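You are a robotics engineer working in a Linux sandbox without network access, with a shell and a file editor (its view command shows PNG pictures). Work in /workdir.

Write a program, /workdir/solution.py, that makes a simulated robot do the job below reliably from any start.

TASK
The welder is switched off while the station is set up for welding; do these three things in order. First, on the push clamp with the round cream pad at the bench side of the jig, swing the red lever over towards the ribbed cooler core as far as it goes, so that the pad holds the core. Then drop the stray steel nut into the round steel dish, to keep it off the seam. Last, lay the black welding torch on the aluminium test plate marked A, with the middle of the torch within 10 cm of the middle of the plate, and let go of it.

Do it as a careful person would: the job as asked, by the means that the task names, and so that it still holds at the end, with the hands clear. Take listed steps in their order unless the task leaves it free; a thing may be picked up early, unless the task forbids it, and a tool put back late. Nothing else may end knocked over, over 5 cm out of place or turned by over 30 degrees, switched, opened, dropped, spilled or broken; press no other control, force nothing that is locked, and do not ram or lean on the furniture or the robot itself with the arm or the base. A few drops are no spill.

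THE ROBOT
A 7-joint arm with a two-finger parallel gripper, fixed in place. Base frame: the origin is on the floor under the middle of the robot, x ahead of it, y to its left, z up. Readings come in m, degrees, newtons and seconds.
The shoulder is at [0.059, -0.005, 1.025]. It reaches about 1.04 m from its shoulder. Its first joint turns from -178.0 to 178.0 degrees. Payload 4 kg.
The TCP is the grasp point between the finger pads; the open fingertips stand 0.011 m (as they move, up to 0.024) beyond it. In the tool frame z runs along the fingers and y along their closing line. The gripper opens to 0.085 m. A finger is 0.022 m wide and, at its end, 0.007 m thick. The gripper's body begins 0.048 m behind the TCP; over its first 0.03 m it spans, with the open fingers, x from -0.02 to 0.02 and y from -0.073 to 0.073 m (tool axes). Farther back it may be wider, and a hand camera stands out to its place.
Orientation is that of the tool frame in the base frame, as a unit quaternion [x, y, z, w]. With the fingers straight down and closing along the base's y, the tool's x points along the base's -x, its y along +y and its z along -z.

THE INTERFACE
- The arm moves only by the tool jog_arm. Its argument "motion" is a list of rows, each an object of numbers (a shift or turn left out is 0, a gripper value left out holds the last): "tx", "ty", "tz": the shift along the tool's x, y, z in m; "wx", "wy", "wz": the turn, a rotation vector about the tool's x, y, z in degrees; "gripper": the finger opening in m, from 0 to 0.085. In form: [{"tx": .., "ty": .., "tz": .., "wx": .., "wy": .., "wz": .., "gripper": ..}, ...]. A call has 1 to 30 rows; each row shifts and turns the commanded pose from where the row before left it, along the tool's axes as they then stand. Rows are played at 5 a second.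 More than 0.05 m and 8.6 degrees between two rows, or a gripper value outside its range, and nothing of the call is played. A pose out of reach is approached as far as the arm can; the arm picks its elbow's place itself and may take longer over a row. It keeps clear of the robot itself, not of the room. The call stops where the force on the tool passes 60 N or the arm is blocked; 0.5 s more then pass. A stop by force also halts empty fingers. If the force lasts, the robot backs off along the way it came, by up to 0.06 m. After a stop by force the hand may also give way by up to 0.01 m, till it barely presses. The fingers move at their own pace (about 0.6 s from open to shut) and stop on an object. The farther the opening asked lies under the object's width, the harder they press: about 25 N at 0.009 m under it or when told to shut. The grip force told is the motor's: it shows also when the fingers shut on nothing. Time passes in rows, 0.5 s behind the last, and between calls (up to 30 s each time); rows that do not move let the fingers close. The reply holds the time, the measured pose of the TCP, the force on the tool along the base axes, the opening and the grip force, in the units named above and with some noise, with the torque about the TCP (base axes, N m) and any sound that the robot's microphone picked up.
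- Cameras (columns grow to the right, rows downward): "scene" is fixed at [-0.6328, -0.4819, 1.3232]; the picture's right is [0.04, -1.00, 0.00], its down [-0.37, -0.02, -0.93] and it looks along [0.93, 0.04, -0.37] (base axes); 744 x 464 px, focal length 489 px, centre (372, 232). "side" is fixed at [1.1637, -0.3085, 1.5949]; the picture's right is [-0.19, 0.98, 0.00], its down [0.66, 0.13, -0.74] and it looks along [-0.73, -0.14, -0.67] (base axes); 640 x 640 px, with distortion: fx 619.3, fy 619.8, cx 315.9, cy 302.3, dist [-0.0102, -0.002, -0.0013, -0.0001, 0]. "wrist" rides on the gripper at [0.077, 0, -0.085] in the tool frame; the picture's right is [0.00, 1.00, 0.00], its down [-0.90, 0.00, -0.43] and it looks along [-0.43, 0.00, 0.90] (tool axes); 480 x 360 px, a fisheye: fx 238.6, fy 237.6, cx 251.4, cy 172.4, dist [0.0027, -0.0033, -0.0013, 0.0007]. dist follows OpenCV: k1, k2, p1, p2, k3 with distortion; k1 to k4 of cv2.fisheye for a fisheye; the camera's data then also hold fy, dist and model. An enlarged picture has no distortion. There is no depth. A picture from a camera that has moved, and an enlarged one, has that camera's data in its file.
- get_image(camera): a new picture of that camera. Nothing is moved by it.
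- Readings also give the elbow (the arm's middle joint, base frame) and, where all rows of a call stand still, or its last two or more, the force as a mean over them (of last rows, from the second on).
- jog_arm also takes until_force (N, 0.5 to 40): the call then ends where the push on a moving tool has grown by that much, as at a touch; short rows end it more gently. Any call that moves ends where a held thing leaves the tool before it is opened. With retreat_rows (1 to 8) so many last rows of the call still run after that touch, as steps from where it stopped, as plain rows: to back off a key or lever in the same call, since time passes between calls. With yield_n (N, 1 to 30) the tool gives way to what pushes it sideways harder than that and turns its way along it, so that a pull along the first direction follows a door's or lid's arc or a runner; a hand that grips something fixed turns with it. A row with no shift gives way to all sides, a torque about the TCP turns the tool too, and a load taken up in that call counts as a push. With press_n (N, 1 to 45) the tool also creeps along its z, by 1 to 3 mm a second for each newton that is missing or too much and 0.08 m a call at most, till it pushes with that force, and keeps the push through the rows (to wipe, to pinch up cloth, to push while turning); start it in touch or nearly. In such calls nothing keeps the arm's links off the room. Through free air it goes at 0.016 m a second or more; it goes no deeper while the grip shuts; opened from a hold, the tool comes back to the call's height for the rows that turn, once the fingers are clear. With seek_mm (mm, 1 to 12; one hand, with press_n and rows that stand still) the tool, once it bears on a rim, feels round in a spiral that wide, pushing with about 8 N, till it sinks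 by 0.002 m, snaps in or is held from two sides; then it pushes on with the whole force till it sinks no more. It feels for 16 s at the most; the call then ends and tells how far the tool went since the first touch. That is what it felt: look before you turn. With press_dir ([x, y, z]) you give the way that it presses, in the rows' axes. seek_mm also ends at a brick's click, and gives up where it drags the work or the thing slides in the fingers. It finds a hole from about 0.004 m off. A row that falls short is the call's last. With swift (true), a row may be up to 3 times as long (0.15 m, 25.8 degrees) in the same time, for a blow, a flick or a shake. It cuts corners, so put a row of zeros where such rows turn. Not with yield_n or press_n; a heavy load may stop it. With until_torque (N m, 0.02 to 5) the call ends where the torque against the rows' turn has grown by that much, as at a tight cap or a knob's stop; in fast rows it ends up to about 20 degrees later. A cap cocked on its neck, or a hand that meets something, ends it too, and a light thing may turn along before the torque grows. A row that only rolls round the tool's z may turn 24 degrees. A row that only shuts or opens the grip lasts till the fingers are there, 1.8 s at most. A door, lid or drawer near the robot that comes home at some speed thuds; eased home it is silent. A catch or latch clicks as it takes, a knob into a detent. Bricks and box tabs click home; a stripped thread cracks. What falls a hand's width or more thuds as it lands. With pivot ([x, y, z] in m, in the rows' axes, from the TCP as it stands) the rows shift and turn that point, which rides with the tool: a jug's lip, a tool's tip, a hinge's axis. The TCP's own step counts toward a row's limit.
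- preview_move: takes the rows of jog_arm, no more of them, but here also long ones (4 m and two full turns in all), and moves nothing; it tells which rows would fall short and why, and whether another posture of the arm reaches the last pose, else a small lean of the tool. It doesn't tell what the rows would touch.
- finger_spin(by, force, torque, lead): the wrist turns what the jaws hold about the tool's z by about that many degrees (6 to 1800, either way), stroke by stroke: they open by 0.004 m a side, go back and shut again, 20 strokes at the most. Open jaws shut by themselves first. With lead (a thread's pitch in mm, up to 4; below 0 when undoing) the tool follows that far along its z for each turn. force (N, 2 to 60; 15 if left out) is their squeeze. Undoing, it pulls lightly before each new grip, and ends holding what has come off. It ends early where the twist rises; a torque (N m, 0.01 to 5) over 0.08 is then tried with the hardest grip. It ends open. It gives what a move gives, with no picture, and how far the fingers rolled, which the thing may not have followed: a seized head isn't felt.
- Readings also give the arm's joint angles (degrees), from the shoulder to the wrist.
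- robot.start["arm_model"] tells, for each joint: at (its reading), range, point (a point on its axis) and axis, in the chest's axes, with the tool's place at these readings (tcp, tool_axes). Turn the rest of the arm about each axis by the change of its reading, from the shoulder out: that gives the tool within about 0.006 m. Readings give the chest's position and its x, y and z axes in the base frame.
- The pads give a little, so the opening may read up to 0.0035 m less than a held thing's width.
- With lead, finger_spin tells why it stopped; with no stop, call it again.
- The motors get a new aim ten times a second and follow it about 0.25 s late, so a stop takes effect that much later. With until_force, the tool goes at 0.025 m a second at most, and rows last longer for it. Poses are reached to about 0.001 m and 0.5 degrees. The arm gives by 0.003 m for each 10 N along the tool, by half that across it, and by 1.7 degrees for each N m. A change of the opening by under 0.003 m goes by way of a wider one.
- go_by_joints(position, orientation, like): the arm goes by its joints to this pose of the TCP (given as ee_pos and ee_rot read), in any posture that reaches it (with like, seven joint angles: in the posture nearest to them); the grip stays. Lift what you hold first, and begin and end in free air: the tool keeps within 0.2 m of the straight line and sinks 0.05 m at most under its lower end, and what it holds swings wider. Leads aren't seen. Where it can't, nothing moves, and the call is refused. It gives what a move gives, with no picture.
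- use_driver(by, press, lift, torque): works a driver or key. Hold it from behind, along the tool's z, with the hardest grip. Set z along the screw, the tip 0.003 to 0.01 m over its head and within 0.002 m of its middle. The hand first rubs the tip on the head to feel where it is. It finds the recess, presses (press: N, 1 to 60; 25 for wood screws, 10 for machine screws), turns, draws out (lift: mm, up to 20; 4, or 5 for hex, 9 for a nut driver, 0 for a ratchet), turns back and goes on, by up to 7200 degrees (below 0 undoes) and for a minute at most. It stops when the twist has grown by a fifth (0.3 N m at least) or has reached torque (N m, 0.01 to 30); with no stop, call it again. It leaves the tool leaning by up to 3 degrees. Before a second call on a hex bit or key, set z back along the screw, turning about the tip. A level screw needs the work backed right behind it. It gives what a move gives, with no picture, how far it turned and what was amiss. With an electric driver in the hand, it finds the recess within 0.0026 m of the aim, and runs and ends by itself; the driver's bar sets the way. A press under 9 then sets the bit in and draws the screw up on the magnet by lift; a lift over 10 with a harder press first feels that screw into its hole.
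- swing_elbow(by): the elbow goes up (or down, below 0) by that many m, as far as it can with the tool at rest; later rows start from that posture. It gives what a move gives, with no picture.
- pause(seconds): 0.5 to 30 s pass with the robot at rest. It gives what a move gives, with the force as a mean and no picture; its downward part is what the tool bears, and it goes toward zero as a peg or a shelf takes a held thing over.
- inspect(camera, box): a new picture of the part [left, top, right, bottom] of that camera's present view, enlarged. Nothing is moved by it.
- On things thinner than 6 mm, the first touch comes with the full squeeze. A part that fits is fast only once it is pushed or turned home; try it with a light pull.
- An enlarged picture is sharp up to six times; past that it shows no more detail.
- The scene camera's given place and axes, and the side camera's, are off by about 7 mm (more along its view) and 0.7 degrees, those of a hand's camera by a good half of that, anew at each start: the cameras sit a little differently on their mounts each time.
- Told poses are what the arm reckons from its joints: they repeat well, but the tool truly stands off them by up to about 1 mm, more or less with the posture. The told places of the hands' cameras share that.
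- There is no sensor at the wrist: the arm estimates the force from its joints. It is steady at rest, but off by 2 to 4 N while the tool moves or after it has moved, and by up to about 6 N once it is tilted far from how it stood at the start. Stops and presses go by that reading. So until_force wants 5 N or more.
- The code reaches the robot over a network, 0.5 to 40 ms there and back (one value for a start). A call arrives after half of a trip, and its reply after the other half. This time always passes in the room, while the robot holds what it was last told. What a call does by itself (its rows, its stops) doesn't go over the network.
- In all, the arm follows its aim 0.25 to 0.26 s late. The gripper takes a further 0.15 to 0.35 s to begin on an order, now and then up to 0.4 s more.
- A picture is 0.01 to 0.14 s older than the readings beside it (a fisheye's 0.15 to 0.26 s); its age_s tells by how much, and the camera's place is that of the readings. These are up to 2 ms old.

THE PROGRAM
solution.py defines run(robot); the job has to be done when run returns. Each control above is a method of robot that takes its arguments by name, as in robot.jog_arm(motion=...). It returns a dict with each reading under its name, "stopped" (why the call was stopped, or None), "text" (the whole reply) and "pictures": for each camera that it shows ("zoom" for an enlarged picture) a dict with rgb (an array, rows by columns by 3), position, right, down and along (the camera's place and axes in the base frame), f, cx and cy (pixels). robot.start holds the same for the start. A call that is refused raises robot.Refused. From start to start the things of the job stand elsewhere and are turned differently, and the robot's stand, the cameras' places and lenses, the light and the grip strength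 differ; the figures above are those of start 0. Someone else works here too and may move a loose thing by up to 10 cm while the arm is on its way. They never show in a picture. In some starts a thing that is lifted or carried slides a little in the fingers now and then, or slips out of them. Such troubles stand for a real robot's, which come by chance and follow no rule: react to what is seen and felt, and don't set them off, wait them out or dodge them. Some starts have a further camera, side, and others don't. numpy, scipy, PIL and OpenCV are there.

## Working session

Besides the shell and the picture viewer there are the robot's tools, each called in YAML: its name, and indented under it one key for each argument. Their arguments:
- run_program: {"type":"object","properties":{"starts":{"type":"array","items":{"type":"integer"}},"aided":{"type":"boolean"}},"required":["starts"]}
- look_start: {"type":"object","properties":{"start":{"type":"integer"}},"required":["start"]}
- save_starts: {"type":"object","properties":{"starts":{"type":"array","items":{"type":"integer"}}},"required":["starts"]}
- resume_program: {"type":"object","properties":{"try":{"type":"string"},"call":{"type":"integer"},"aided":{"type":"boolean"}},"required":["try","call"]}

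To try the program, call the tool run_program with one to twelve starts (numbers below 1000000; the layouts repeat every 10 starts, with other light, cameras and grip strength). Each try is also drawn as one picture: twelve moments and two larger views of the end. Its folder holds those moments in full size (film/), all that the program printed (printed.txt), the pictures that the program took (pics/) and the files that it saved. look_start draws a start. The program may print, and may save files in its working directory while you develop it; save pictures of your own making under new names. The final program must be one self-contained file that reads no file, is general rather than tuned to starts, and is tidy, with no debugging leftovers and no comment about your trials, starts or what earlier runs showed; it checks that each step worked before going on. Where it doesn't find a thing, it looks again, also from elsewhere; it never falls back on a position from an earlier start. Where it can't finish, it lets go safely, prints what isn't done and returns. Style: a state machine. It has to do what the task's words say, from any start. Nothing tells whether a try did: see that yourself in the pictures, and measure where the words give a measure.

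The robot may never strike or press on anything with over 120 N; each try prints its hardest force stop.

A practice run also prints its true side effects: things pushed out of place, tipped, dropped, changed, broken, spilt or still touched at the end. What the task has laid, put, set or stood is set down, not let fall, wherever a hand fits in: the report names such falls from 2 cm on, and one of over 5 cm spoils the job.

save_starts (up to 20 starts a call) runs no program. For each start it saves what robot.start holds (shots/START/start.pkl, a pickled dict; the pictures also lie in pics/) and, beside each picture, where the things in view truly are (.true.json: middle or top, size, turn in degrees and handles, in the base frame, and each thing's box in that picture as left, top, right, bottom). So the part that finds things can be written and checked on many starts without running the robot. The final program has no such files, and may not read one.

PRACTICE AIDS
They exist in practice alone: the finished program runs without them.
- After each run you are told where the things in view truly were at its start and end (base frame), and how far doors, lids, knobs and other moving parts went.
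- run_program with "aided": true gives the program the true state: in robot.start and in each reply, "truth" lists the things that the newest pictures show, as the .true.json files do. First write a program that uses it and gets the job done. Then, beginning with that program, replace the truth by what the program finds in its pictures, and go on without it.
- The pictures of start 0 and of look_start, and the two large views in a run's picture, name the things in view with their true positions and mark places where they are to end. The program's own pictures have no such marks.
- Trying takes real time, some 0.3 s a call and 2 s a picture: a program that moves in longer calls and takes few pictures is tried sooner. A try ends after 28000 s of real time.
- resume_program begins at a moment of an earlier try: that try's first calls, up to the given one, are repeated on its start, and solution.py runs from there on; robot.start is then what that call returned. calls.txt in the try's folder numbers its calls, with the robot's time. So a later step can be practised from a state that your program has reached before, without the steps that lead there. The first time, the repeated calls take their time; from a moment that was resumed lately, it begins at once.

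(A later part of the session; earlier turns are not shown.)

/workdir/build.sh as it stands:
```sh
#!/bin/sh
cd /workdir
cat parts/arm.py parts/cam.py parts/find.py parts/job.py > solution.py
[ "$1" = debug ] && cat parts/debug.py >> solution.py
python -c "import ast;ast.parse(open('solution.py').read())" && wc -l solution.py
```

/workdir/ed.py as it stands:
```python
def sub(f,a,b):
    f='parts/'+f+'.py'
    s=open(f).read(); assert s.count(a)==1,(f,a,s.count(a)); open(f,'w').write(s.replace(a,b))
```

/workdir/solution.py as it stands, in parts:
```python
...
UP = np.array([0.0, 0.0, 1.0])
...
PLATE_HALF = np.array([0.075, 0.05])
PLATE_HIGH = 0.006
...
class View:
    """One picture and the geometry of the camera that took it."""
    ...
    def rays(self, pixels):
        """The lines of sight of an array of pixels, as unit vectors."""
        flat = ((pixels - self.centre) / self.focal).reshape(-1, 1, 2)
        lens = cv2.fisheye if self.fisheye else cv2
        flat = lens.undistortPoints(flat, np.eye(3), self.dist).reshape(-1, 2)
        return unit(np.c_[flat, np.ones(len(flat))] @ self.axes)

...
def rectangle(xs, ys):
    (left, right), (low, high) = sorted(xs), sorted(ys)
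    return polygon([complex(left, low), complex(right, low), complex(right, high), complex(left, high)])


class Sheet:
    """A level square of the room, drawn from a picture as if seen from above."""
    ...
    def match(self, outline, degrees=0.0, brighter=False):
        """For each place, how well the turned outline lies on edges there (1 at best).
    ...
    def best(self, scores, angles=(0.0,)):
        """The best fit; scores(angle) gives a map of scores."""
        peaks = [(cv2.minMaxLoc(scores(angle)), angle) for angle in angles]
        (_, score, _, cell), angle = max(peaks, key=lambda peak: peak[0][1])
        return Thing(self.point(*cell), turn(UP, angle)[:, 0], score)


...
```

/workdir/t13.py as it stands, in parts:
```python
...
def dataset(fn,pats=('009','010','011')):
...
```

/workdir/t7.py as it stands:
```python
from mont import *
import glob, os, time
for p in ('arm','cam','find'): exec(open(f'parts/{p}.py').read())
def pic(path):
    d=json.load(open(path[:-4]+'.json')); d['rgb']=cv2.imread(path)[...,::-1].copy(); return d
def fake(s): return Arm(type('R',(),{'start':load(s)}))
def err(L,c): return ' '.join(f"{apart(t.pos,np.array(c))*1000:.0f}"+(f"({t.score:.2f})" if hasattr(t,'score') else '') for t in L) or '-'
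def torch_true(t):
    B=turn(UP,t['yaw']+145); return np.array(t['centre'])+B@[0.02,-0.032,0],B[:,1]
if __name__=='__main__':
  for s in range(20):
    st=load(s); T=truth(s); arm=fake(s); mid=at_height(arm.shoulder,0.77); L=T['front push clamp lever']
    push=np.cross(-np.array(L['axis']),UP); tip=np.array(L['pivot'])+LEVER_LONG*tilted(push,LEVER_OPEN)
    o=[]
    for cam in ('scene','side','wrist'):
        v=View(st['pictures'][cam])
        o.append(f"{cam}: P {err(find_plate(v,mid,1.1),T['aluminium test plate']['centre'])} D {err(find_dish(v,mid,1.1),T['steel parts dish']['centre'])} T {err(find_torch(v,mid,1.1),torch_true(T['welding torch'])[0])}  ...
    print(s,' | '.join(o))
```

```bash
cd /workdir && python - <<'EOF'
from ed import sub
sub('cam','''    other = np.maximum(g, b)
    return (r > 1.6 * other) & (r > other + 18) & (g - b < 0.25 * (r - b))''','''    other = np.maximum(g, b)
    return (r > other + np.clip(0.6 * other, 18, 42)) & (g - b < 0.25 * (r - b))''')
sub('find','return [plate] if plate.score > 0.66 else []','return [plate] if plate.score > 0.56 else []    # the torch may cover part of its edge')
EOF
./build.sh && awk 'length>120{print FILENAME": "FNR": "length}' solution.py; python -m pyflakes solution.py 2>&1 | head; sed -n '/^class Job/,/# The plate gives/p' solution.py | head -50; cat > t24.py <<'EOF'
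from t13 import *
import multiprocessing as mp
def one(d):
    v=View(pic(d['f']),d['cor']); r=v.rays(v.size[None]/2)[0]; mid=v.origin+r*(d['bench']-v.origin[2])/r[2]
    sheet=Sheet(v,mid+PLATE_HIGH*UP,0.25,0.002); o=rectangle(*np.outer(PLATE_HALF,[-1,1]))
    far=np.linalg.norm((sheet.points-d['pos'])[...,:2],axis=-1)>0.02
    return d['st'],d['score'],sheet.best(lambda a:sheet.match(o,a,brighter=True)*far,range(0,180,4)).score
if __name__=='__main__':
    cv2.setNumThreads(1)
    with mp.Pool() as p: R=p.map(one,[d for d in dataset('find_plate',('013','019','020')) if d['score'] and d['st']=='check_torch' and 'zoom' in d['f']])
    print(len(R),'true',np.percentile([r[1] for r in R],[0,10,50,100]).round(2),'second best',np.percentile([r[2] for r in R],[0,50,90,100]).round(2),'least margin',min(r[1]-r[2] for r in R))
EOF
python t24.py
```

```text
1023 solution.py
solution.py: 436: 122
python3.13: No module named pyflakes
class Job:
    """The state machine. Each state does one thing, checks it and returns the state that comes next."""

    VISITS = 12
    NUT_OPENING = 0.04
    NUT_WIDTHS, HANDLE_WIDTHS, COLLAR_WIDTHS = (0.004, 0.023), (0.034, 0.05), (0.02, 0.038)
    NUT_CARRY = 0.065
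    TORCH_GRIP_HIGH = 0.029
    TORCH_CARRY = 0.072    # so high that a torch which slips leaves the fingers and isn't dragged along

    def __init__(self, robot):
        self.robot, self.arm = robot, Arm(robot)
        self.eyes = Eyes(robot, self.arm)
        self.bench = self.arm.shoulder[2] - 0.25    # the middle of the search for it
        self.clamp = self.plate = self.nut = self.dish = self.torch = None
        self.holding = False
        self.failed_ways = []     # headings of the hand with which the nut was not got
        self.gripped_at = None    # the hand's place when it shut on the torch
        self.to_do = ["shut the push clamp", "drop the nut into the dish", "lay the torch on plate A"]

    def run(self):
        state, visits = self.survey, Counter()
        try:
            while state:
                visits[state] += 1
                if visits[state] > self.VISITS:
                    raise Trouble(f"'{state.__name__}' was tried {self.VISITS} times")
                state = state()
            print("Done: the clamp is shut, the nut is in the dish and the torch lies on plate A.")
        except (Trouble, self.robot.Refused) as trouble:
            self.let_go()
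            print(f"Stopped, as {trouble}. Not done: {'; '.join(self.to_do)}.")

    def let_go(self):
        arm = self.arm
        if self.holding:
            arm.move(arm.pos + (self.bench - arm.fingertips[2]) * UP, step=0.003, until_force=8)
            self.release(min(arm.width + 0.025, OPEN))
        if arm.fingertips[2] < self.bench + 0.15:
            arm.withdraw(0.12 * UP)

    def release(self, opening):
        self.arm.grip(opening)
        self.holding = False

    def holds(self, widths):
        self.holding = widths[0] < self.arm.width < widths[1]
        return self.holding

    def support(self, point):
29 true [0.69 0.76 0.76 0.93] second best [0.52 0.57 0.59 0.66] least margin 0.10984461021423342
```

```bash
cd /workdir && wc -l solution.py parts/*.py && cat build.sh && sed -n 1,330p solution.py
```

```text
  1023 solution.py
   203 parts/arm.py
   180 parts/cam.py
    55 parts/debug.py
    43 parts/dev_fault.py
    60 parts/dev_near.py
    51 parts/dev_stand.py
    31 parts/exp1.py
    78 parts/exp2.py
    39 parts/exp3.py
    34 parts/exp4.py
    26 parts/expcommon.py
   179 parts/find.py
   461 parts/job.py
  2463 total
#!/bin/sh
cd /workdir
cat parts/arm.py parts/cam.py parts/find.py parts/job.py > solution.py
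[ "$1" = debug ] && cat parts/debug.py >> solution.py
python -c "import ast;ast.parse(open('solution.py').read())" && wc -l solution.py
"""Set up the welding station: shut the push clamp, put the nut in the dish, lay the torch on plate A.

Lengths are in metres and angles in degrees. Places are in the robot's base frame.
"""
from collections import Counter, namedtuple
from itertools import product

import cv2
import numpy as np
from scipy.optimize import least_squares
from scipy.spatial.transform import Rotation

UP = np.array([0.0, 0.0, 1.0])

# The robot, along the tool's axes.
OPEN = 0.085
FINGER_HALF = 0.011
FINGER_SIDE_Y = (0.0445, 0.0497)    # the side of an open fingertip that faces the hand camera
FINGER_SIDE_Z = (-0.0255, 0.011)
FINGERTIP = 0.0235                  # beyond the TCP, with the fingers nearly shut
WRIST = 0.31                        # behind the TCP
REACH = 1.0
LOADED_REACH = 0.71                 # how far out the hand may be to lift the torch with ease

# The things. Heights are above the bench.
PLATE_HALF = np.array([0.075, 0.05])
PLATE_HIGH = 0.006
NUT_CORNER, NUT_HOLE, NUT_HIGH = 0.0099, 0.0044, 0.0075
NUT_FLAT_HALF, NUT_FLAT_HIGH = np.array([0.0044, 0.0036]), 0.0164    # the top of a nut that stands on its side
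DISH_RIM, DISH_HIGH = 0.0745, 0.042
DISH_FLOOR, DISH_FLOOR_HIGH = 0.061, 0.014
PIVOT_HIGH = 0.168
LEVER_LONG = 0.15                           # from the pivot to the middle of its round end
LEVER_OPEN, LEVER_SHUT = -17.0, 55.0        # from upright towards the pad
PAD_AHEAD, PAD_RADIUS, PAD_THICK = 0.178, 0.0435, 0.009
TRIGGER_ASIDE, TRIGGER_HIGH = 0.023, 0.022  # the torch is measured from its axis at the trigger
TRIGGER_SIZE, NOZZLE_SIZE = (0.047, 0.011), (0.058, 0.022)
NOZZLE_AHEAD, COLLAR_AHEAD, TORCH_MIDDLE = 0.195, 0.072, 0.032


class Trouble(Exception):
    """The job cannot go on."""


# ---------------------------------------------------------------- geometry

def unit(v):
    v = np.asarray(v, float)
    return v / np.linalg.norm(v, axis=-1, keepdims=True)


def at_height(point, z):
    return np.array([point[0], point[1], z])


def level(v):
    return at_height(v, 0.0)


def apart(a, b):
    """The horizontal distance between two points."""
    return np.linalg.norm(level(a - b))


def bearing(v):
    return np.degrees(np.arctan2(v[1], v[0]))


def sin(degrees):
    return np.sin(np.radians(degrees))


def cos(degrees):
    return np.cos(np.radians(degrees))


def turn(axis, degrees):
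    return Rotation.from_rotvec(unit(axis) * degrees, degrees=True).as_matrix()


def tilted(ahead, degrees):
    """The upright direction, tilted towards `ahead`."""
    return cos(degrees) * UP + sin(degrees) * ahead


def hand_axes(ahead, lean):
    """Tool axes with the camera towards `ahead` and the fingers leaning that way from straight down."""
    x, z = tilted(ahead, 90 - lean), -tilted(ahead, -lean)
    return np.column_stack([x, np.cross(z, x), z])


# ---------------------------------------------------------------- the arm

class Arm:
    """Moves the arm and keeps its latest readings. A move returns why it was stopped, or None."""

    def __init__(self, robot):
        self.robot, self.last = robot, robot.start
        model = robot.start["arm_model"]
        chest, origin = np.array(robot.start["chest axes"]).T, np.array(robot.start["chest position"])
        self.zero = np.array(model["at"])
        self.points = origin + np.array(model["point"]) @ chest.T
        self.axes = np.array(model["axis"]) @ chest.T
        self.tcp = origin + chest @ model["tcp"]
        self.tool = chest @ np.array(model["tool_axes"]).T
        self.shoulder = at_height(self.points[0], self.points[1][2])
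        self.low, self.high = (np.array(model["range"]) + [4, -4]).T
        self.low[[1, 3, 5]] = -5, 22, 15    # never bent back, stretched out or straight at the wrist
        self.loaded_reach = LOADED_REACH

    @property
    def pos(self):
        return np.array(self.last["ee_pos"])

    @property
    def rot(self):
        return Rotation.from_quat(self.last["ee_rot"]).as_matrix()

    @property
    def fingertips(self):
        return self.pos + FINGERTIP * self.rot[:, 2]

    @property
    def width(self):
        return self.last["grip_width"]

    @property
    def load(self):
        return -self.last["contact_force"][2]

    def outward(self, point):
        return unit(level(point - self.shoulder))

    def forward(self, joints):
        rot, shift = np.eye(3), np.zeros(3)
        for point, axis, angle in zip(self.points, self.axes, joints - self.zero):
            step = cv2.Rodrigues(axis * np.radians(angle))[0]
            shift = shift + rot @ (point - step @ point)
            rot = rot @ step
        return rot @ self.tcp + shift, rot @ self.tool

    def posture(self, pos, rot):
        """Elbow-up joint angles that reach the pose with room to spare, or None."""
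        def miss(joints):
            p, r = self.forward(joints)
            return np.r_[1000 * (p - pos), 300 * cv2.Rodrigues(r @ rot.T)[0].ravel(), 10 * joints[2]]

        seed = [bearing(pos - WRIST * rot[:, 2] - self.shoulder), 35, 0, 60, 0, 60, 0]
        fit = least_squares(miss, np.clip(seed, self.low + 1, self.high - 1), bounds=(self.low, self.high), max_nfev=60)
        return fit.x if np.linalg.norm(fit.fun) < 1.0 else None

    def reaches(self, rot, *places):
        return all(self.posture(pos, rot) is not None for pos in places)

    def strain(self, pos, rot):
        """How far this pose lies beyond those in which the shoulder lifts the torch with ease."""
        out = (2 * apart(pos - WRIST * rot[:, 2], self.shoulder) + apart(pos, self.shoulder)) / 3
        return max(out - self.loaded_reach, 0.0)

    def travel(self, pos, rot):
        """Go through free air into the elbow-up posture. Returns whether the arm got there."""
        joints = self.posture(pos, rot)
        if joints is None:
            return False
        try:
            self.last = self.robot.go_by_joints(position=pos.tolist(), like=joints.tolist(),
                                                orientation=Rotation.from_matrix(rot).as_quat().tolist())
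        except self.robot.Refused:
            return False
        return np.linalg.norm(self.pos - pos) < 0.02

    def follow(self, poses, step=0.03, **options):
        """Go straight from pose to pose, by at most `step` a row."""
        rows, here, facing = [], self.pos, self.rot
        for pos, rot in poses:
            spin = Rotation.from_matrix(facing.T @ rot).as_rotvec(degrees=True)
            count = int(max(np.linalg.norm(pos - here) / step, np.linalg.norm(spin) / 6.0)) + 1
            for _ in range(count):
                row = np.r_[facing.T @ (pos - here), spin] / count
                rows.append(dict(zip(("tx", "ty", "tz", "wx", "wy", "wz"), row.tolist())))
                facing = facing @ Rotation.from_rotvec(spin / count, degrees=True).as_matrix()
            here = pos
        for first in range(0, len(rows), 30):
            self.last = self.robot.jog_arm(motion=rows[first:first + 30], **options)
            if self.last["stopped"]:
                break
        return self.last["stopped"]

    def move(self, pos, rot=None, **options):
        return self.follow([(pos, self.rot if rot is None else rot)], **options)

    def withdraw(self, shift):
        """Move the hand away, also where parting from a thing ends the first call."""
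        goal = self.pos + shift
        for _ in range(3):
            if not self.move(goal, step=0.02):
                break

    def grip(self, width):
        self.last = self.robot.jog_arm(motion=[{"gripper": width}, {}, {}])

    def rest(self):
        self.last = self.robot.pause(seconds=0.5)


# ---------------------------------------------------------------- pictures

class View:
    """One picture and the geometry of the camera that took it."""

    def __init__(self, picture, correction=(0.0, 0.0, 0.0)):
        self.rgb = np.asarray(picture["rgb"])
        self.axes = np.array([picture["right"], picture["down"], picture["along"]], float)
        self.origin = np.array(picture["position"], float) + np.asarray(correction) @ self.axes
        self.focal = np.array([picture["f"], picture.get("fy", picture["f"])])
        self.centre = np.array([picture["cx"], picture["cy"]])
        self.fisheye = picture.get("model") == "fisheye"
        self.dist = np.array(picture.get("dist", np.zeros(5)), float)
        self.size = np.array(self.rgb.shape[1::-1])

    def pixels(self, points):
        """Where points of the room show in the picture."""
        x, y, z = np.moveaxis((points - self.origin) @ self.axes.T, -1, 0)
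        if self.fisheye:
            off = np.maximum(np.hypot(x, y), 1e-9)
            angle = np.minimum(np.arctan2(off, z), 1.6)
            scale = angle * np.polyval([*self.dist[::-1], 1], angle ** 2) / off
            u, v = x * scale, y * scale
        else:
            x, y = x / np.maximum(z, 1e-6), y / np.maximum(z, 1e-6)
            k1, k2, p1, p2, k3 = self.dist
            r2 = np.minimum(x * x + y * y, 1.5)
            scale = np.polyval([k3, k2, k1, 1], r2)
            u = x * scale + 2 * p1 * x * y + p2 * (r2 + 2 * x * x)
            v = y * scale + 2 * p2 * x * y + p1 * (r2 + 2 * y * y)
        return np.stack([u, v], -1) * self.focal + self.centre

    def rays(self, pixels):
        """The lines of sight of an array of pixels, as unit vectors."""
        flat = ((pixels - self.centre) / self.focal).reshape(-1, 1, 2)
        lens = cv2.fisheye if self.fisheye else cv2
        flat = lens.undistortPoints(flat, np.eye(3), self.dist).reshape(-1, 2)
        return unit(np.c_[flat, np.ones(len(flat))] @ self.axes)

    def shows(self, points):
        pixels = self.pixels(points)
        return np.all((pixels >= 0) & (pixels <= self.size - 1), axis=-1)

    def scale(self, point):
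        """The length that one pixel covers at this point."""
        return np.linalg.norm(point - self.origin) / self.focal[0]

    def on_edges(self, points, tangents):
        """For each row of points along a curve, how well that curve lies on edges (1 at best)."""
        edges, pixels = edge_field(self.rgb, 1.0), self.pixels(points)
        ways = (self.pixels(points + 0.001 * tangents) - pixels) @ [1, 1j]
        met = cv2.remap(np.dstack([edges.real, edges.imag]).astype(np.float32),
                        pixels.clip(-9, 9999).astype(np.float32), None, cv2.INTER_LINEAR) @ [1, 1j]
        return np.mean(-np.abs(met) * np.cos(2 * (np.angle(met) - np.angle(ways))), axis=1)


def edge_field(rgb, blur):
    """The direction in which brightness rises, as complex numbers: near 1 on a clear edge, else near 0."""
    grey = cv2.GaussianBlur(np.log(rgb.mean(axis=2, dtype=np.float32) + 12), (0, 0), blur)
    slope = (cv2.Sobel(grey, -1, 1, 0) + 1j * cv2.Sobel(grey, -1, 0, 1)) * blur / 8
    return slope / (np.abs(slope) + 0.025)


def circle(radius):
    """An outline: its points and their inward normals, both as complex numbers."""
    around = np.exp(2j * np.pi * np.arange(90) / 90)
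    return radius * around, -around


def polygon(corners):
    """The outline through corners that are given anticlockwise."""
    corners = np.asarray(corners, complex)
    sides = np.roll(corners, -1) - corners
    points = corners[:, None] + sides[:, None] * np.linspace(0.08, 0.92, 24)
    return points.ravel(), np.repeat(1j * sides / np.abs(sides), 24)


def rectangle(xs, ys):
    (left, right), (low, high) = sorted(xs), sorted(ys)
    return polygon([complex(left, low), complex(right, low), complex(right, high), complex(left, high)])


class Sheet:
    """A level square of the room, drawn from a picture as if seen from above."""

    def __init__(self, view, middle, half, pitch):
        self.middle, self.pitch, self.half = middle, pitch, int(half / pitch)
        rows, cols = np.mgrid[:2 * self.half + 1, :2 * self.half + 1]
        self.points = self.point(cols, rows)
        source = cv2.GaussianBlur(view.rgb, (0, 0), max(0.3, 0.4 * pitch / view.scale(middle)))
        self.rgb = cv2.remap(source, view.pixels(self.points).clip(-9, 9999).astype(np.float32), None,
                             cv2.INTER_LINEAR, borderMode=cv2.BORDER_REPLICATE)
        self.seen = view.shows(self.points)
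        self.edges = edge_field(self.rgb, 1.2) * self.seen

    def point(self, col, row):
        return self.middle + self.pitch * (np.stack([col, row], -1) - self.half) @ np.eye(2, 3)

    def match(self, outline, degrees=0.0, brighter=False):
        """For each place, how well the turned outline lies on edges there (1 at best).

        With `brighter`, only edges count that are brighter on the outline's inside.
        """
        points, normals = (part * np.exp(1j * np.radians(degrees)) for part in outline)
        edges = self.edges
        if not brighter:
            edges, normals = edges ** 2 / (np.abs(edges) + 1e-6), normals ** 2
        cells = np.round(points / self.pitch)
        size = int(np.abs(cells).max()) + 1
        kernel = np.zeros((2 * size + 1, 2 * size + 1), complex)
        np.add.at(kernel, (cells.imag.astype(int) + size, cells.real.astype(int) + size), normals / len(normals))
        return sum(cv2.filter2D(part(edges).astype(np.float32), -1, part(kernel).astype(np.float32),
                                borderType=cv2.BORDER_CONSTANT) for part in (np.real, np.imag))

    def best(self, scores, angles=(0.0,)):
        """The best fit; scores(angle) gives a map of scores."""
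        peaks = [(cv2.minMaxLoc(scores(angle)), angle) for angle in angles]
        (_, score, _, cell), angle = max(peaks, key=lambda peak: peak[0][1])
        return Thing(self.point(*cell), turn(UP, angle)[:, 0], score)


def channels(rgb):
    return np.moveaxis(cv2.GaussianBlur(rgb, (0, 0), 0.7).astype(np.float32), 2, 0)
```

```bash
cd /workdir && sed -n 330,680p solution.py
```

```text
def red_mask(rgb):
    r, g, b = channels(rgb)
    other = np.maximum(g, b)
    return (r > other + np.clip(0.6 * other, 18, 42)) & (g - b < 0.25 * (r - b))


def copper_mask(rgb):
    r, g, b = channels(rgb)
    return (r > 1.4 * b) & (r > b + 20) & (g - b > 0.18 * (r - b)) & (g - b < 0.7 * (r - b))


Bar = namedtuple("Bar", "middle along length width")


def rims(mask):
    return cv2.findContours(mask, cv2.RETR_EXTERNAL, cv2.CHAIN_APPROX_NONE)[0]


def trimmed(rim, shape):
    """The rim of a patch without what is less than half as thick as the patch."""
    patch = cv2.drawContours(np.zeros(shape, np.uint8), [rim], 0, 1, cv2.FILLED)
    size = 2 * int(cv2.distanceTransform(patch, cv2.DIST_L2, 5).max() / 2) + 1
    disc = cv2.getStructuringElement(cv2.MORPH_ELLIPSE, (size, size))
    return max(rims(cv2.morphologyEx(patch, cv2.MORPH_OPEN, disc)), key=cv2.contourArea, default=rim)


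def bars(mask, least_area):
    """The solid patches of a mask, each measured as a bar, in pixels."""
    mask = cv2.morphologyEx(mask.astype(np.uint8), cv2.MORPH_CLOSE, np.ones((3, 3), np.uint8))
    for rim in (trimmed(rim, mask.shape) for rim in rims(mask) if cv2.contourArea(rim) >= least_area):
        moments = cv2.moments(cv2.convexHull(rim))
        if cv2.contourArea(rim) < max(least_area, 0.6 * moments["m00"]):
            continue
        angle = 0.5 * np.arctan2(2 * moments["mu11"], moments["mu20"] - moments["mu02"])
        along = np.array([np.cos(angle), np.sin(angle)])
        middle = np.array([moments["m10"], moments["m01"]]) / moments["m00"]
        extent = (rim[:, 0] - middle) @ along
        length = np.ptp(extent) + 1
        yield Bar(middle + along * (extent.max() + extent.min()) / 2, along, length, moments["m00"] / length + 1)


def camera_correction(view, pos, rot):
    """How far the hand camera sits off its told place (camera axes), from the open fingertips; or None."""
    sides = [rectangle(side * np.array(FINGER_SIDE_Y), FINGER_SIDE_Z) for side in (-1, 1)]
    flat, inward = (np.concatenate(part) for part in zip(*sides))
    points = pos + np.c_[np.full(len(flat), FINGER_HALF), flat.real, flat.imag] @ rot.T
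    tangents = np.c_[np.zeros(len(flat)), inward.imag, -inward.real] @ rot.T
    shift = np.zeros(3)
    for step, count in ((0.0007, 14), (0.00015, 6)):
        tries = shift + step * np.mgrid[(slice(-count, count + 1),) * 3].reshape(3, -1).T * [1, 1, 2.5]
        scores = view.on_edges(points - (tries @ view.axes)[:, None], tangents)
        shift = tries[scores.argmax()]
    return shift if scores.max() > 0.55 else None


# ---------------------------------------------------------------- finding the things
# Each finder searches one view within `half` of `middle`, a point at the height that the thing
# stands on, and returns what it finds there, the likeliest first.

Thing = namedtuple("Thing", "pos heading score")
Nut = namedtuple("Nut", "pos ways")                # ways: the headings of a hand that grips it squarely
Torch = namedtuple("Torch", "pos heading side")    # heading: to the nozzle; side: to the trigger


def on_plate(plate, points, margin=0.0):
    offsets = (points - plate.pos) @ np.array([plate.heading, np.cross(UP, plate.heading)]).T
    return np.all(np.abs(offsets) < PLATE_HALF + margin, axis=-1)


def fit_plate(view, middle, half, pitch, angles):
    sheet = Sheet(view, middle + PLATE_HIGH * UP, half, pitch)
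    outline = rectangle(*np.outer(PLATE_HALF, [-1, 1]))
    return sheet.best(lambda angle: sheet.match(outline, angle, brighter=True), angles)


def find_plate(view, middle, half):
    plate = fit_plate(view, middle, half, max(half / 270, 0.002), range(0, 180, 4))
    return [plate] if plate.score > 0.56 else []    # the torch may cover part of its edge


def find_plate_at_any_height(view, middle, half):
    """The plate's known size tells roughly how high the bench is."""
    plate = max((fit_plate(view, middle + rise * UP, half, max(half / 270, 0.002), range(0, 180, 10))
                 for rise in np.linspace(-0.2, 0.2, 11)), key=lambda fit: fit.score)
    return [plate] if plate.score > 0.86 else []


def gauge_plate(view, plate):
    """The plate's place and height to a few millimetres, from its size in a close view."""
    angle, sight = bearing(plate.heading), plate.pos - view.origin
    return max((fit_plate(view, plate.pos + sight * rise / sight[2] - PLATE_HIGH * UP, 0.11, 0.0006,
                          angle + np.arange(-6, 7, 1.5))
                for rise in np.arange(-0.05, 0.05, 0.0025)), key=lambda fit: fit.score)


def is_marked(view, plate):
    """Whether the plate bears the blue letter."""
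    sheet = Sheet(view, plate.pos, 0.1, 0.001)
    r, _, b = channels(sheet.rgb)
    blueness = ((b + 10) / (r + 10))[on_plate(plate, sheet.points, -0.004)]
    return np.count_nonzero(blueness > 1.25 * np.median(blueness)) > 40


def find_dish(view, middle, half):
    """The rim's circle with the floor's circle under it."""
    rim, floor = (Sheet(view, middle + high * UP, half, max(half / 260, 0.0012)) for high in (DISH_HIGH, DISH_FLOOR_HIGH))
    dish = rim.best(lambda _: 0.6 * rim.match(circle(DISH_RIM)) + 0.4 * floor.match(circle(DISH_FLOOR)))
    return [dish] if dish.score > 0.4 else []


def fit_lying_nut(view, middle, half):
    """A hexagon round a hole; the heading points to a corner."""
    sheet = Sheet(view, middle + NUT_HIGH * UP, half, 0.00025)
    hole, hexagon = sheet.match(circle(NUT_HOLE)), polygon(NUT_CORNER * np.exp(1j * np.pi / 3 * np.arange(6)))
    return sheet.best(lambda angle: (hole + sheet.match(hexagon, angle)) / 2, range(0, 60, 6))


def fit_standing_nut(view, middle, half):
    """A nut that stands on its side shows its top flat as a small bright rectangle."""
    sheet = Sheet(view, middle + NUT_FLAT_HIGH * UP, half, 0.00025)
    outline = rectangle(*np.outer(NUT_FLAT_HALF, [-1, 1]))
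    return sheet.best(lambda angle: sheet.match(outline, angle, brighter=True), range(0, 180, 10))


def find_nut(view, middle, half, expected=False):
    """The nut, lying or standing. Where it is expected, a dimly lit top flat will do."""
    lying, standing = fit_lying_nut(view, middle, half), fit_standing_nut(view, middle, half)
    if lying.score > max(0.39, standing.score - 0.33):
        nut, step = lying, 60
    elif standing.score > (0.54 if expected else 0.72):
        nut, step = standing, 90
    else:
        return []
    return [Nut(nut.pos, [turn(UP, angle) @ nut.heading for angle in range(0, 360, step)])]


def patches(view, middle, half, mask, length, width):
    """The place and direction of each patch of a colour and size at the trigger's height."""
    sheet, found = Sheet(view, middle + TRIGGER_HIGH * UP, half, max(half / 500, 0.0008)), []
    for bar in bars(mask(sheet.rgb) & sheet.seen, 12):
        pos, size = sheet.point(*bar.middle), sheet.pitch * np.array([bar.length, bar.width])
        smear = 0.008 + 0.022 * apart(pos, view.origin) / (view.origin[2] - pos[2])
        if np.all((size > [0.65 * length, 0.5 * width]) & (size < [length + smear, width + smear])):
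            found.append((pos, level(bar.along)))
    return found


def find_torch(view, middle, half):
    """A red trigger in line with a copper nozzle, which is bent to the trigger's side."""
    nozzles, found = patches(view, middle, half, copper_mask, *NOZZLE_SIZE), []
    for trigger, along in patches(view, middle, half, red_mask, *TRIGGER_SIZE):
        for nozzle, bent in nozzles:
            line = unit(nozzle - trigger)
            if abs(apart(nozzle, trigger) - NOZZLE_AHEAD) < 0.025 and abs(along @ line) > cos(20):
                hand = np.sign(np.cross(line, bent)[2] * (line @ bent))
                heading = turn(UP, -2.4 * hand) @ line
                side = hand * np.cross(UP, heading)
                found.append(Torch(trigger - TRIGGER_ASIDE * side, heading, side))
    return found


def torch_shift(view, torch, foot):
    """How far the torch lies from where it is expected, by its trigger alone; None if that isn't there."""
    expected = foot + TRIGGER_ASIDE * torch.side
    for trigger, along in patches(view, expected, 0.05, red_mask, *TRIGGER_SIZE):
        if apart(trigger, expected) < 0.012 and abs(along @ torch.heading) > cos(8):
            return level(trigger - expected)
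    return None


def trigger_clear(view, torch, foot):
    """Whether the trigger is out of the way of fingers that shut over this point."""
    sheet = Sheet(view, foot + TRIGGER_HIGH * UP, 0.04, 0.0005)
    in_the_way = np.abs((sheet.points - foot) @ torch.heading) < FINGER_HALF + 0.002
    return np.count_nonzero(red_mask(sheet.rgb) & sheet.seen & in_the_way) < 30


def find_levers(view, middle, half):
    """The round ends of red handles that stand up like the open lever, the nearest first."""
    height, found = middle[2] + PIVOT_HIGH + LEVER_LONG * cos(LEVER_OPEN), []
    for bar in bars(red_mask(view.rgb), 30):
        ends = bar.middle + np.outer([-0.5, 0.5], bar.along) * (bar.length - 1.15 * bar.width)
        low, high = sorted(view.rays(ends), key=lambda ray: ray[2])
        if high[2] > -0.03 or bar.length < 1.8 * bar.width:
            continue
        end = view.origin + high * (height - view.origin[2]) / high[2]
        hanging = unit(view.pixels(end - 0.05 * UP) - view.pixels(end))
        if (0.014 < bar.width * view.scale(end) < 0.03 and 0.033 < bar.length * view.scale(end) < 0.14
                and abs(hanging @ bar.along) > cos(45) and apart(end, middle) < half):
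            found.append(Thing(end, None, -apart(end, middle)))
    return sorted(found, key=lambda lever: -lever.score)


def find_clamp(view, middle, half):
    """An open lever with the round pad ahead of it: its pivot, and the way that it pushes."""
    around, _ = circle(1.0)
    ways = [turn(UP, angle)[:, 0] for angle in np.arange(0, 360, 0.5)]
    found = []
    for lever in find_levers(view, middle, half):
        tries = [(lever.pos - LEVER_LONG * tilted(way, LEVER_OPEN), way, ahead)
                 for way in ways for ahead in PAD_AHEAD + np.linspace(-0.012, 0.012, 17)]
        pivots, pushes, aheads = map(np.array, zip(*tries))
        radial = around.real[:, None] * np.cross(UP, pushes)[:, None] + around.imag[:, None] * UP
        rim = (pivots + aheads[:, None] * pushes)[:, None] + PAD_RADIUS * radial
        rim_shows = np.sum(radial * (view.origin - rim), axis=-1, keepdims=True) > 0
        scores = view.on_edges(rim + PAD_THICK * rim_shows * pushes[:, None], np.cross(radial, pushes[:, None]))
        best = scores.argmax()
        found.append(Thing(pivots[best], pushes[best], scores[best]))
    return [clamp for clamp in found if clamp.score > 0.48]


def lever_shift(view, clamp):
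    """How far the lever stands beside where it is expected, in a view from close behind; or None."""
    across = np.cross(UP, clamp.heading)
    distance = np.linalg.norm(clamp.pos + 0.13 * tilted(clamp.heading, LEVER_OPEN) - view.origin)
    for bar in sorted(bars(red_mask(view.rgb), 200), key=lambda bar: -bar.width):
        aside = (view.origin + distance * view.rays(bar.middle)[0] - clamp.pos) @ across
        if abs(aside) < 0.02:
            return aside * across
    return None


def lever_angle(view, clamp):
    """How far the clamp's lever is swung over, in a view from its side; None if it doesn't show."""
    across = np.cross(UP, clamp.heading)
    for bar in bars(red_mask(view.rgb), 200):
        rays = view.rays(bar.middle + np.outer([-0.4, 0.4], bar.along) * bar.length)
        ends = view.origin + rays * ((clamp.pos - view.origin) @ across / (rays @ across))[:, None]
        if 0.08 < np.linalg.norm(ends.mean(axis=0) - clamp.pos) < 0.14:
            along = ends[1] - ends[0]
            return np.degrees(np.arctan(along @ clamp.heading / along[2]))
    return None


# ---------------------------------------------------------------- looking

# Slants of the line of sight from the vertical, away from the robot.
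FROM_ABOVE = (0, 6, -6, 12, -12, 18, -18, 24, -24, 30, -30, 36, 42)
FROM_ELSEWHERE = (22, -22, 32, -32, 42)
FROM_BEHIND = (45, 40, 50, 55, 36)


class Eyes:
    """Takes pictures, and brings the hand camera to where it sees a thing well."""

    def __init__(self, robot, arm):
        self.robot, self.arm = robot, arm
        self.fixed = [name for name in robot.start["pictures"] if name != "wrist"]
        self.lens = View(robot.start["pictures"]["wrist"])
        self.start_pos, self.start_rot = arm.pos, arm.rot
        self.mount = (self.lens.origin - arm.pos) @ arm.rot
        self.correction = None

    def hand_picture(self, box=None):
        if box is None:
            return self.robot.get_image(camera="wrist")["pictures"]["wrist"]
        return self.robot.inspect(camera="wrist", box=box)["pictures"]["zoom"]

    def box(self, point, half):
        """The square of the hand camera's picture that covers `half` to each side of a point."""
        as_at_start = self.start_pos + self.start_rot @ (self.arm.rot.T @ (point - self.arm.pos))
        size = min(2 * half / self.lens.scale(as_at_start), self.lens.size.min())
        corner = np.clip(self.lens.pixels(as_at_start) - size / 2, 0, self.lens.size - size)
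        return [int(v) for v in np.r_[corner, corner + size]]

    def hand_view(self, point=None, half=None):
        """The hand camera's view, enlarged round a point if one is given."""
        self.arm.rest()
        if self.correction is None and self.arm.width > OPEN - 0.002:
            fingers = View(self.hand_picture(self.box(self.arm.pos, 0.063)))
            self.correction = camera_correction(fingers, self.arm.pos, self.arm.rot)
        picture = self.hand_picture(None if point is None else self.box(point, half))
        return View(picture) if self.correction is None else View(picture, self.correction)

    def face(self, point, distance=0.42, slants=FROM_ABOVE, ahead=None):
        """Put the hand camera `distance` from a point, at the first slant that the arm gets to."""
        ahead = self.arm.outward(point) if ahead is None else ahead
        for slant in slants:
            rot = hand_axes(ahead, slant + 9)
            if self.arm.travel(point + distance * tilted(ahead, -slant) - rot @ self.mount, rot):
                return True
        return False

    def overviews(self, bench):
        """Wide views, each with the middle and half of its field: from here, then from all round."""
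        foot = at_height(self.arm.shoulder, bench)
        for name in self.fixed:
            yield View(self.robot.get_image(camera=name)["pictures"][name]), foot, REACH + 0.1
        yield self.hand_view(), at_height(self.arm.pos, bench), 0.6
        here = self.arm.outward(self.arm.pos)
        ways = [turn(UP, angle)[:, 0] for angle in range(-120, 121, 40)]
        for way in sorted(ways, key=lambda way: -way @ here):
            if self.face(foot + 0.6 * way, 0.55):
                yield self.hand_view(), foot + 0.6 * way, 0.5


# ---------------------------------------------------------------- the job

class Job:
    """The state machine. Each state does one thing, checks it and returns the state that comes next."""

    VISITS = 12
    NUT_OPENING = 0.04
    NUT_WIDTHS, HANDLE_WIDTHS, COLLAR_WIDTHS = (0.004, 0.023), (0.034, 0.05), (0.02, 0.038)
    NUT_CARRY = 0.065
    TORCH_GRIP_HIGH = 0.029
    TORCH_CARRY = 0.072    # so high that a torch which slips leaves the fingers and isn't dragged along

    def __init__(self, robot):
        self.robot, self.arm = robot, Arm(robot)
        self.eyes = Eyes(robot, self.arm)
        self.bench = self.arm.shoulder[2] - 0.25    # the middle of the search for it
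        self.clamp = self.plate = self.nut = self.dish = self.torch = None
        self.holding = False
        self.failed_ways = []     # headings of the hand with which the nut was not got
        self.gripped_at = None    # the hand's place when it shut on the torch
        self.to_do = ["shut the push clamp", "drop the nut into the dish", "lay the torch on plate A"]

    def run(self):
        state, visits = self.survey, Counter()
        try:
            while state:
                visits[state] += 1
                if visits[state] > self.VISITS:
                    raise Trouble(f"'{state.__name__}' was tried {self.VISITS} times")
                state = state()
            print("Done: the clamp is shut, the nut is in the dish and the torch lies on plate A.")
        except (Trouble, self.robot.Refused) as trouble:
            self.let_go()
            print(f"Stopped, as {trouble}. Not done: {'; '.join(self.to_do)}.")

    def let_go(self):
        arm = self.arm
        if self.holding:
            arm.move(arm.pos + (self.bench - arm.fingertips[2]) * UP, step=0.003, until_force=8)
            self.release(min(arm.width + 0.025, OPEN))
        if arm.fingertips[2] < self.bench + 0.15:
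            arm.withdraw(0.12 * UP)

    def release(self, opening):
        self.arm.grip(opening)
        self.holding = False

    def holds(self, widths):
        self.holding = widths[0] < self.arm.width < widths[1]
        return self.holding

    def support(self, point):
        """The point of the dish's floor, the plate or the bench that lies under this one."""
        if self.dish and apart(point, self.dish.pos) < DISH_FLOOR:
```

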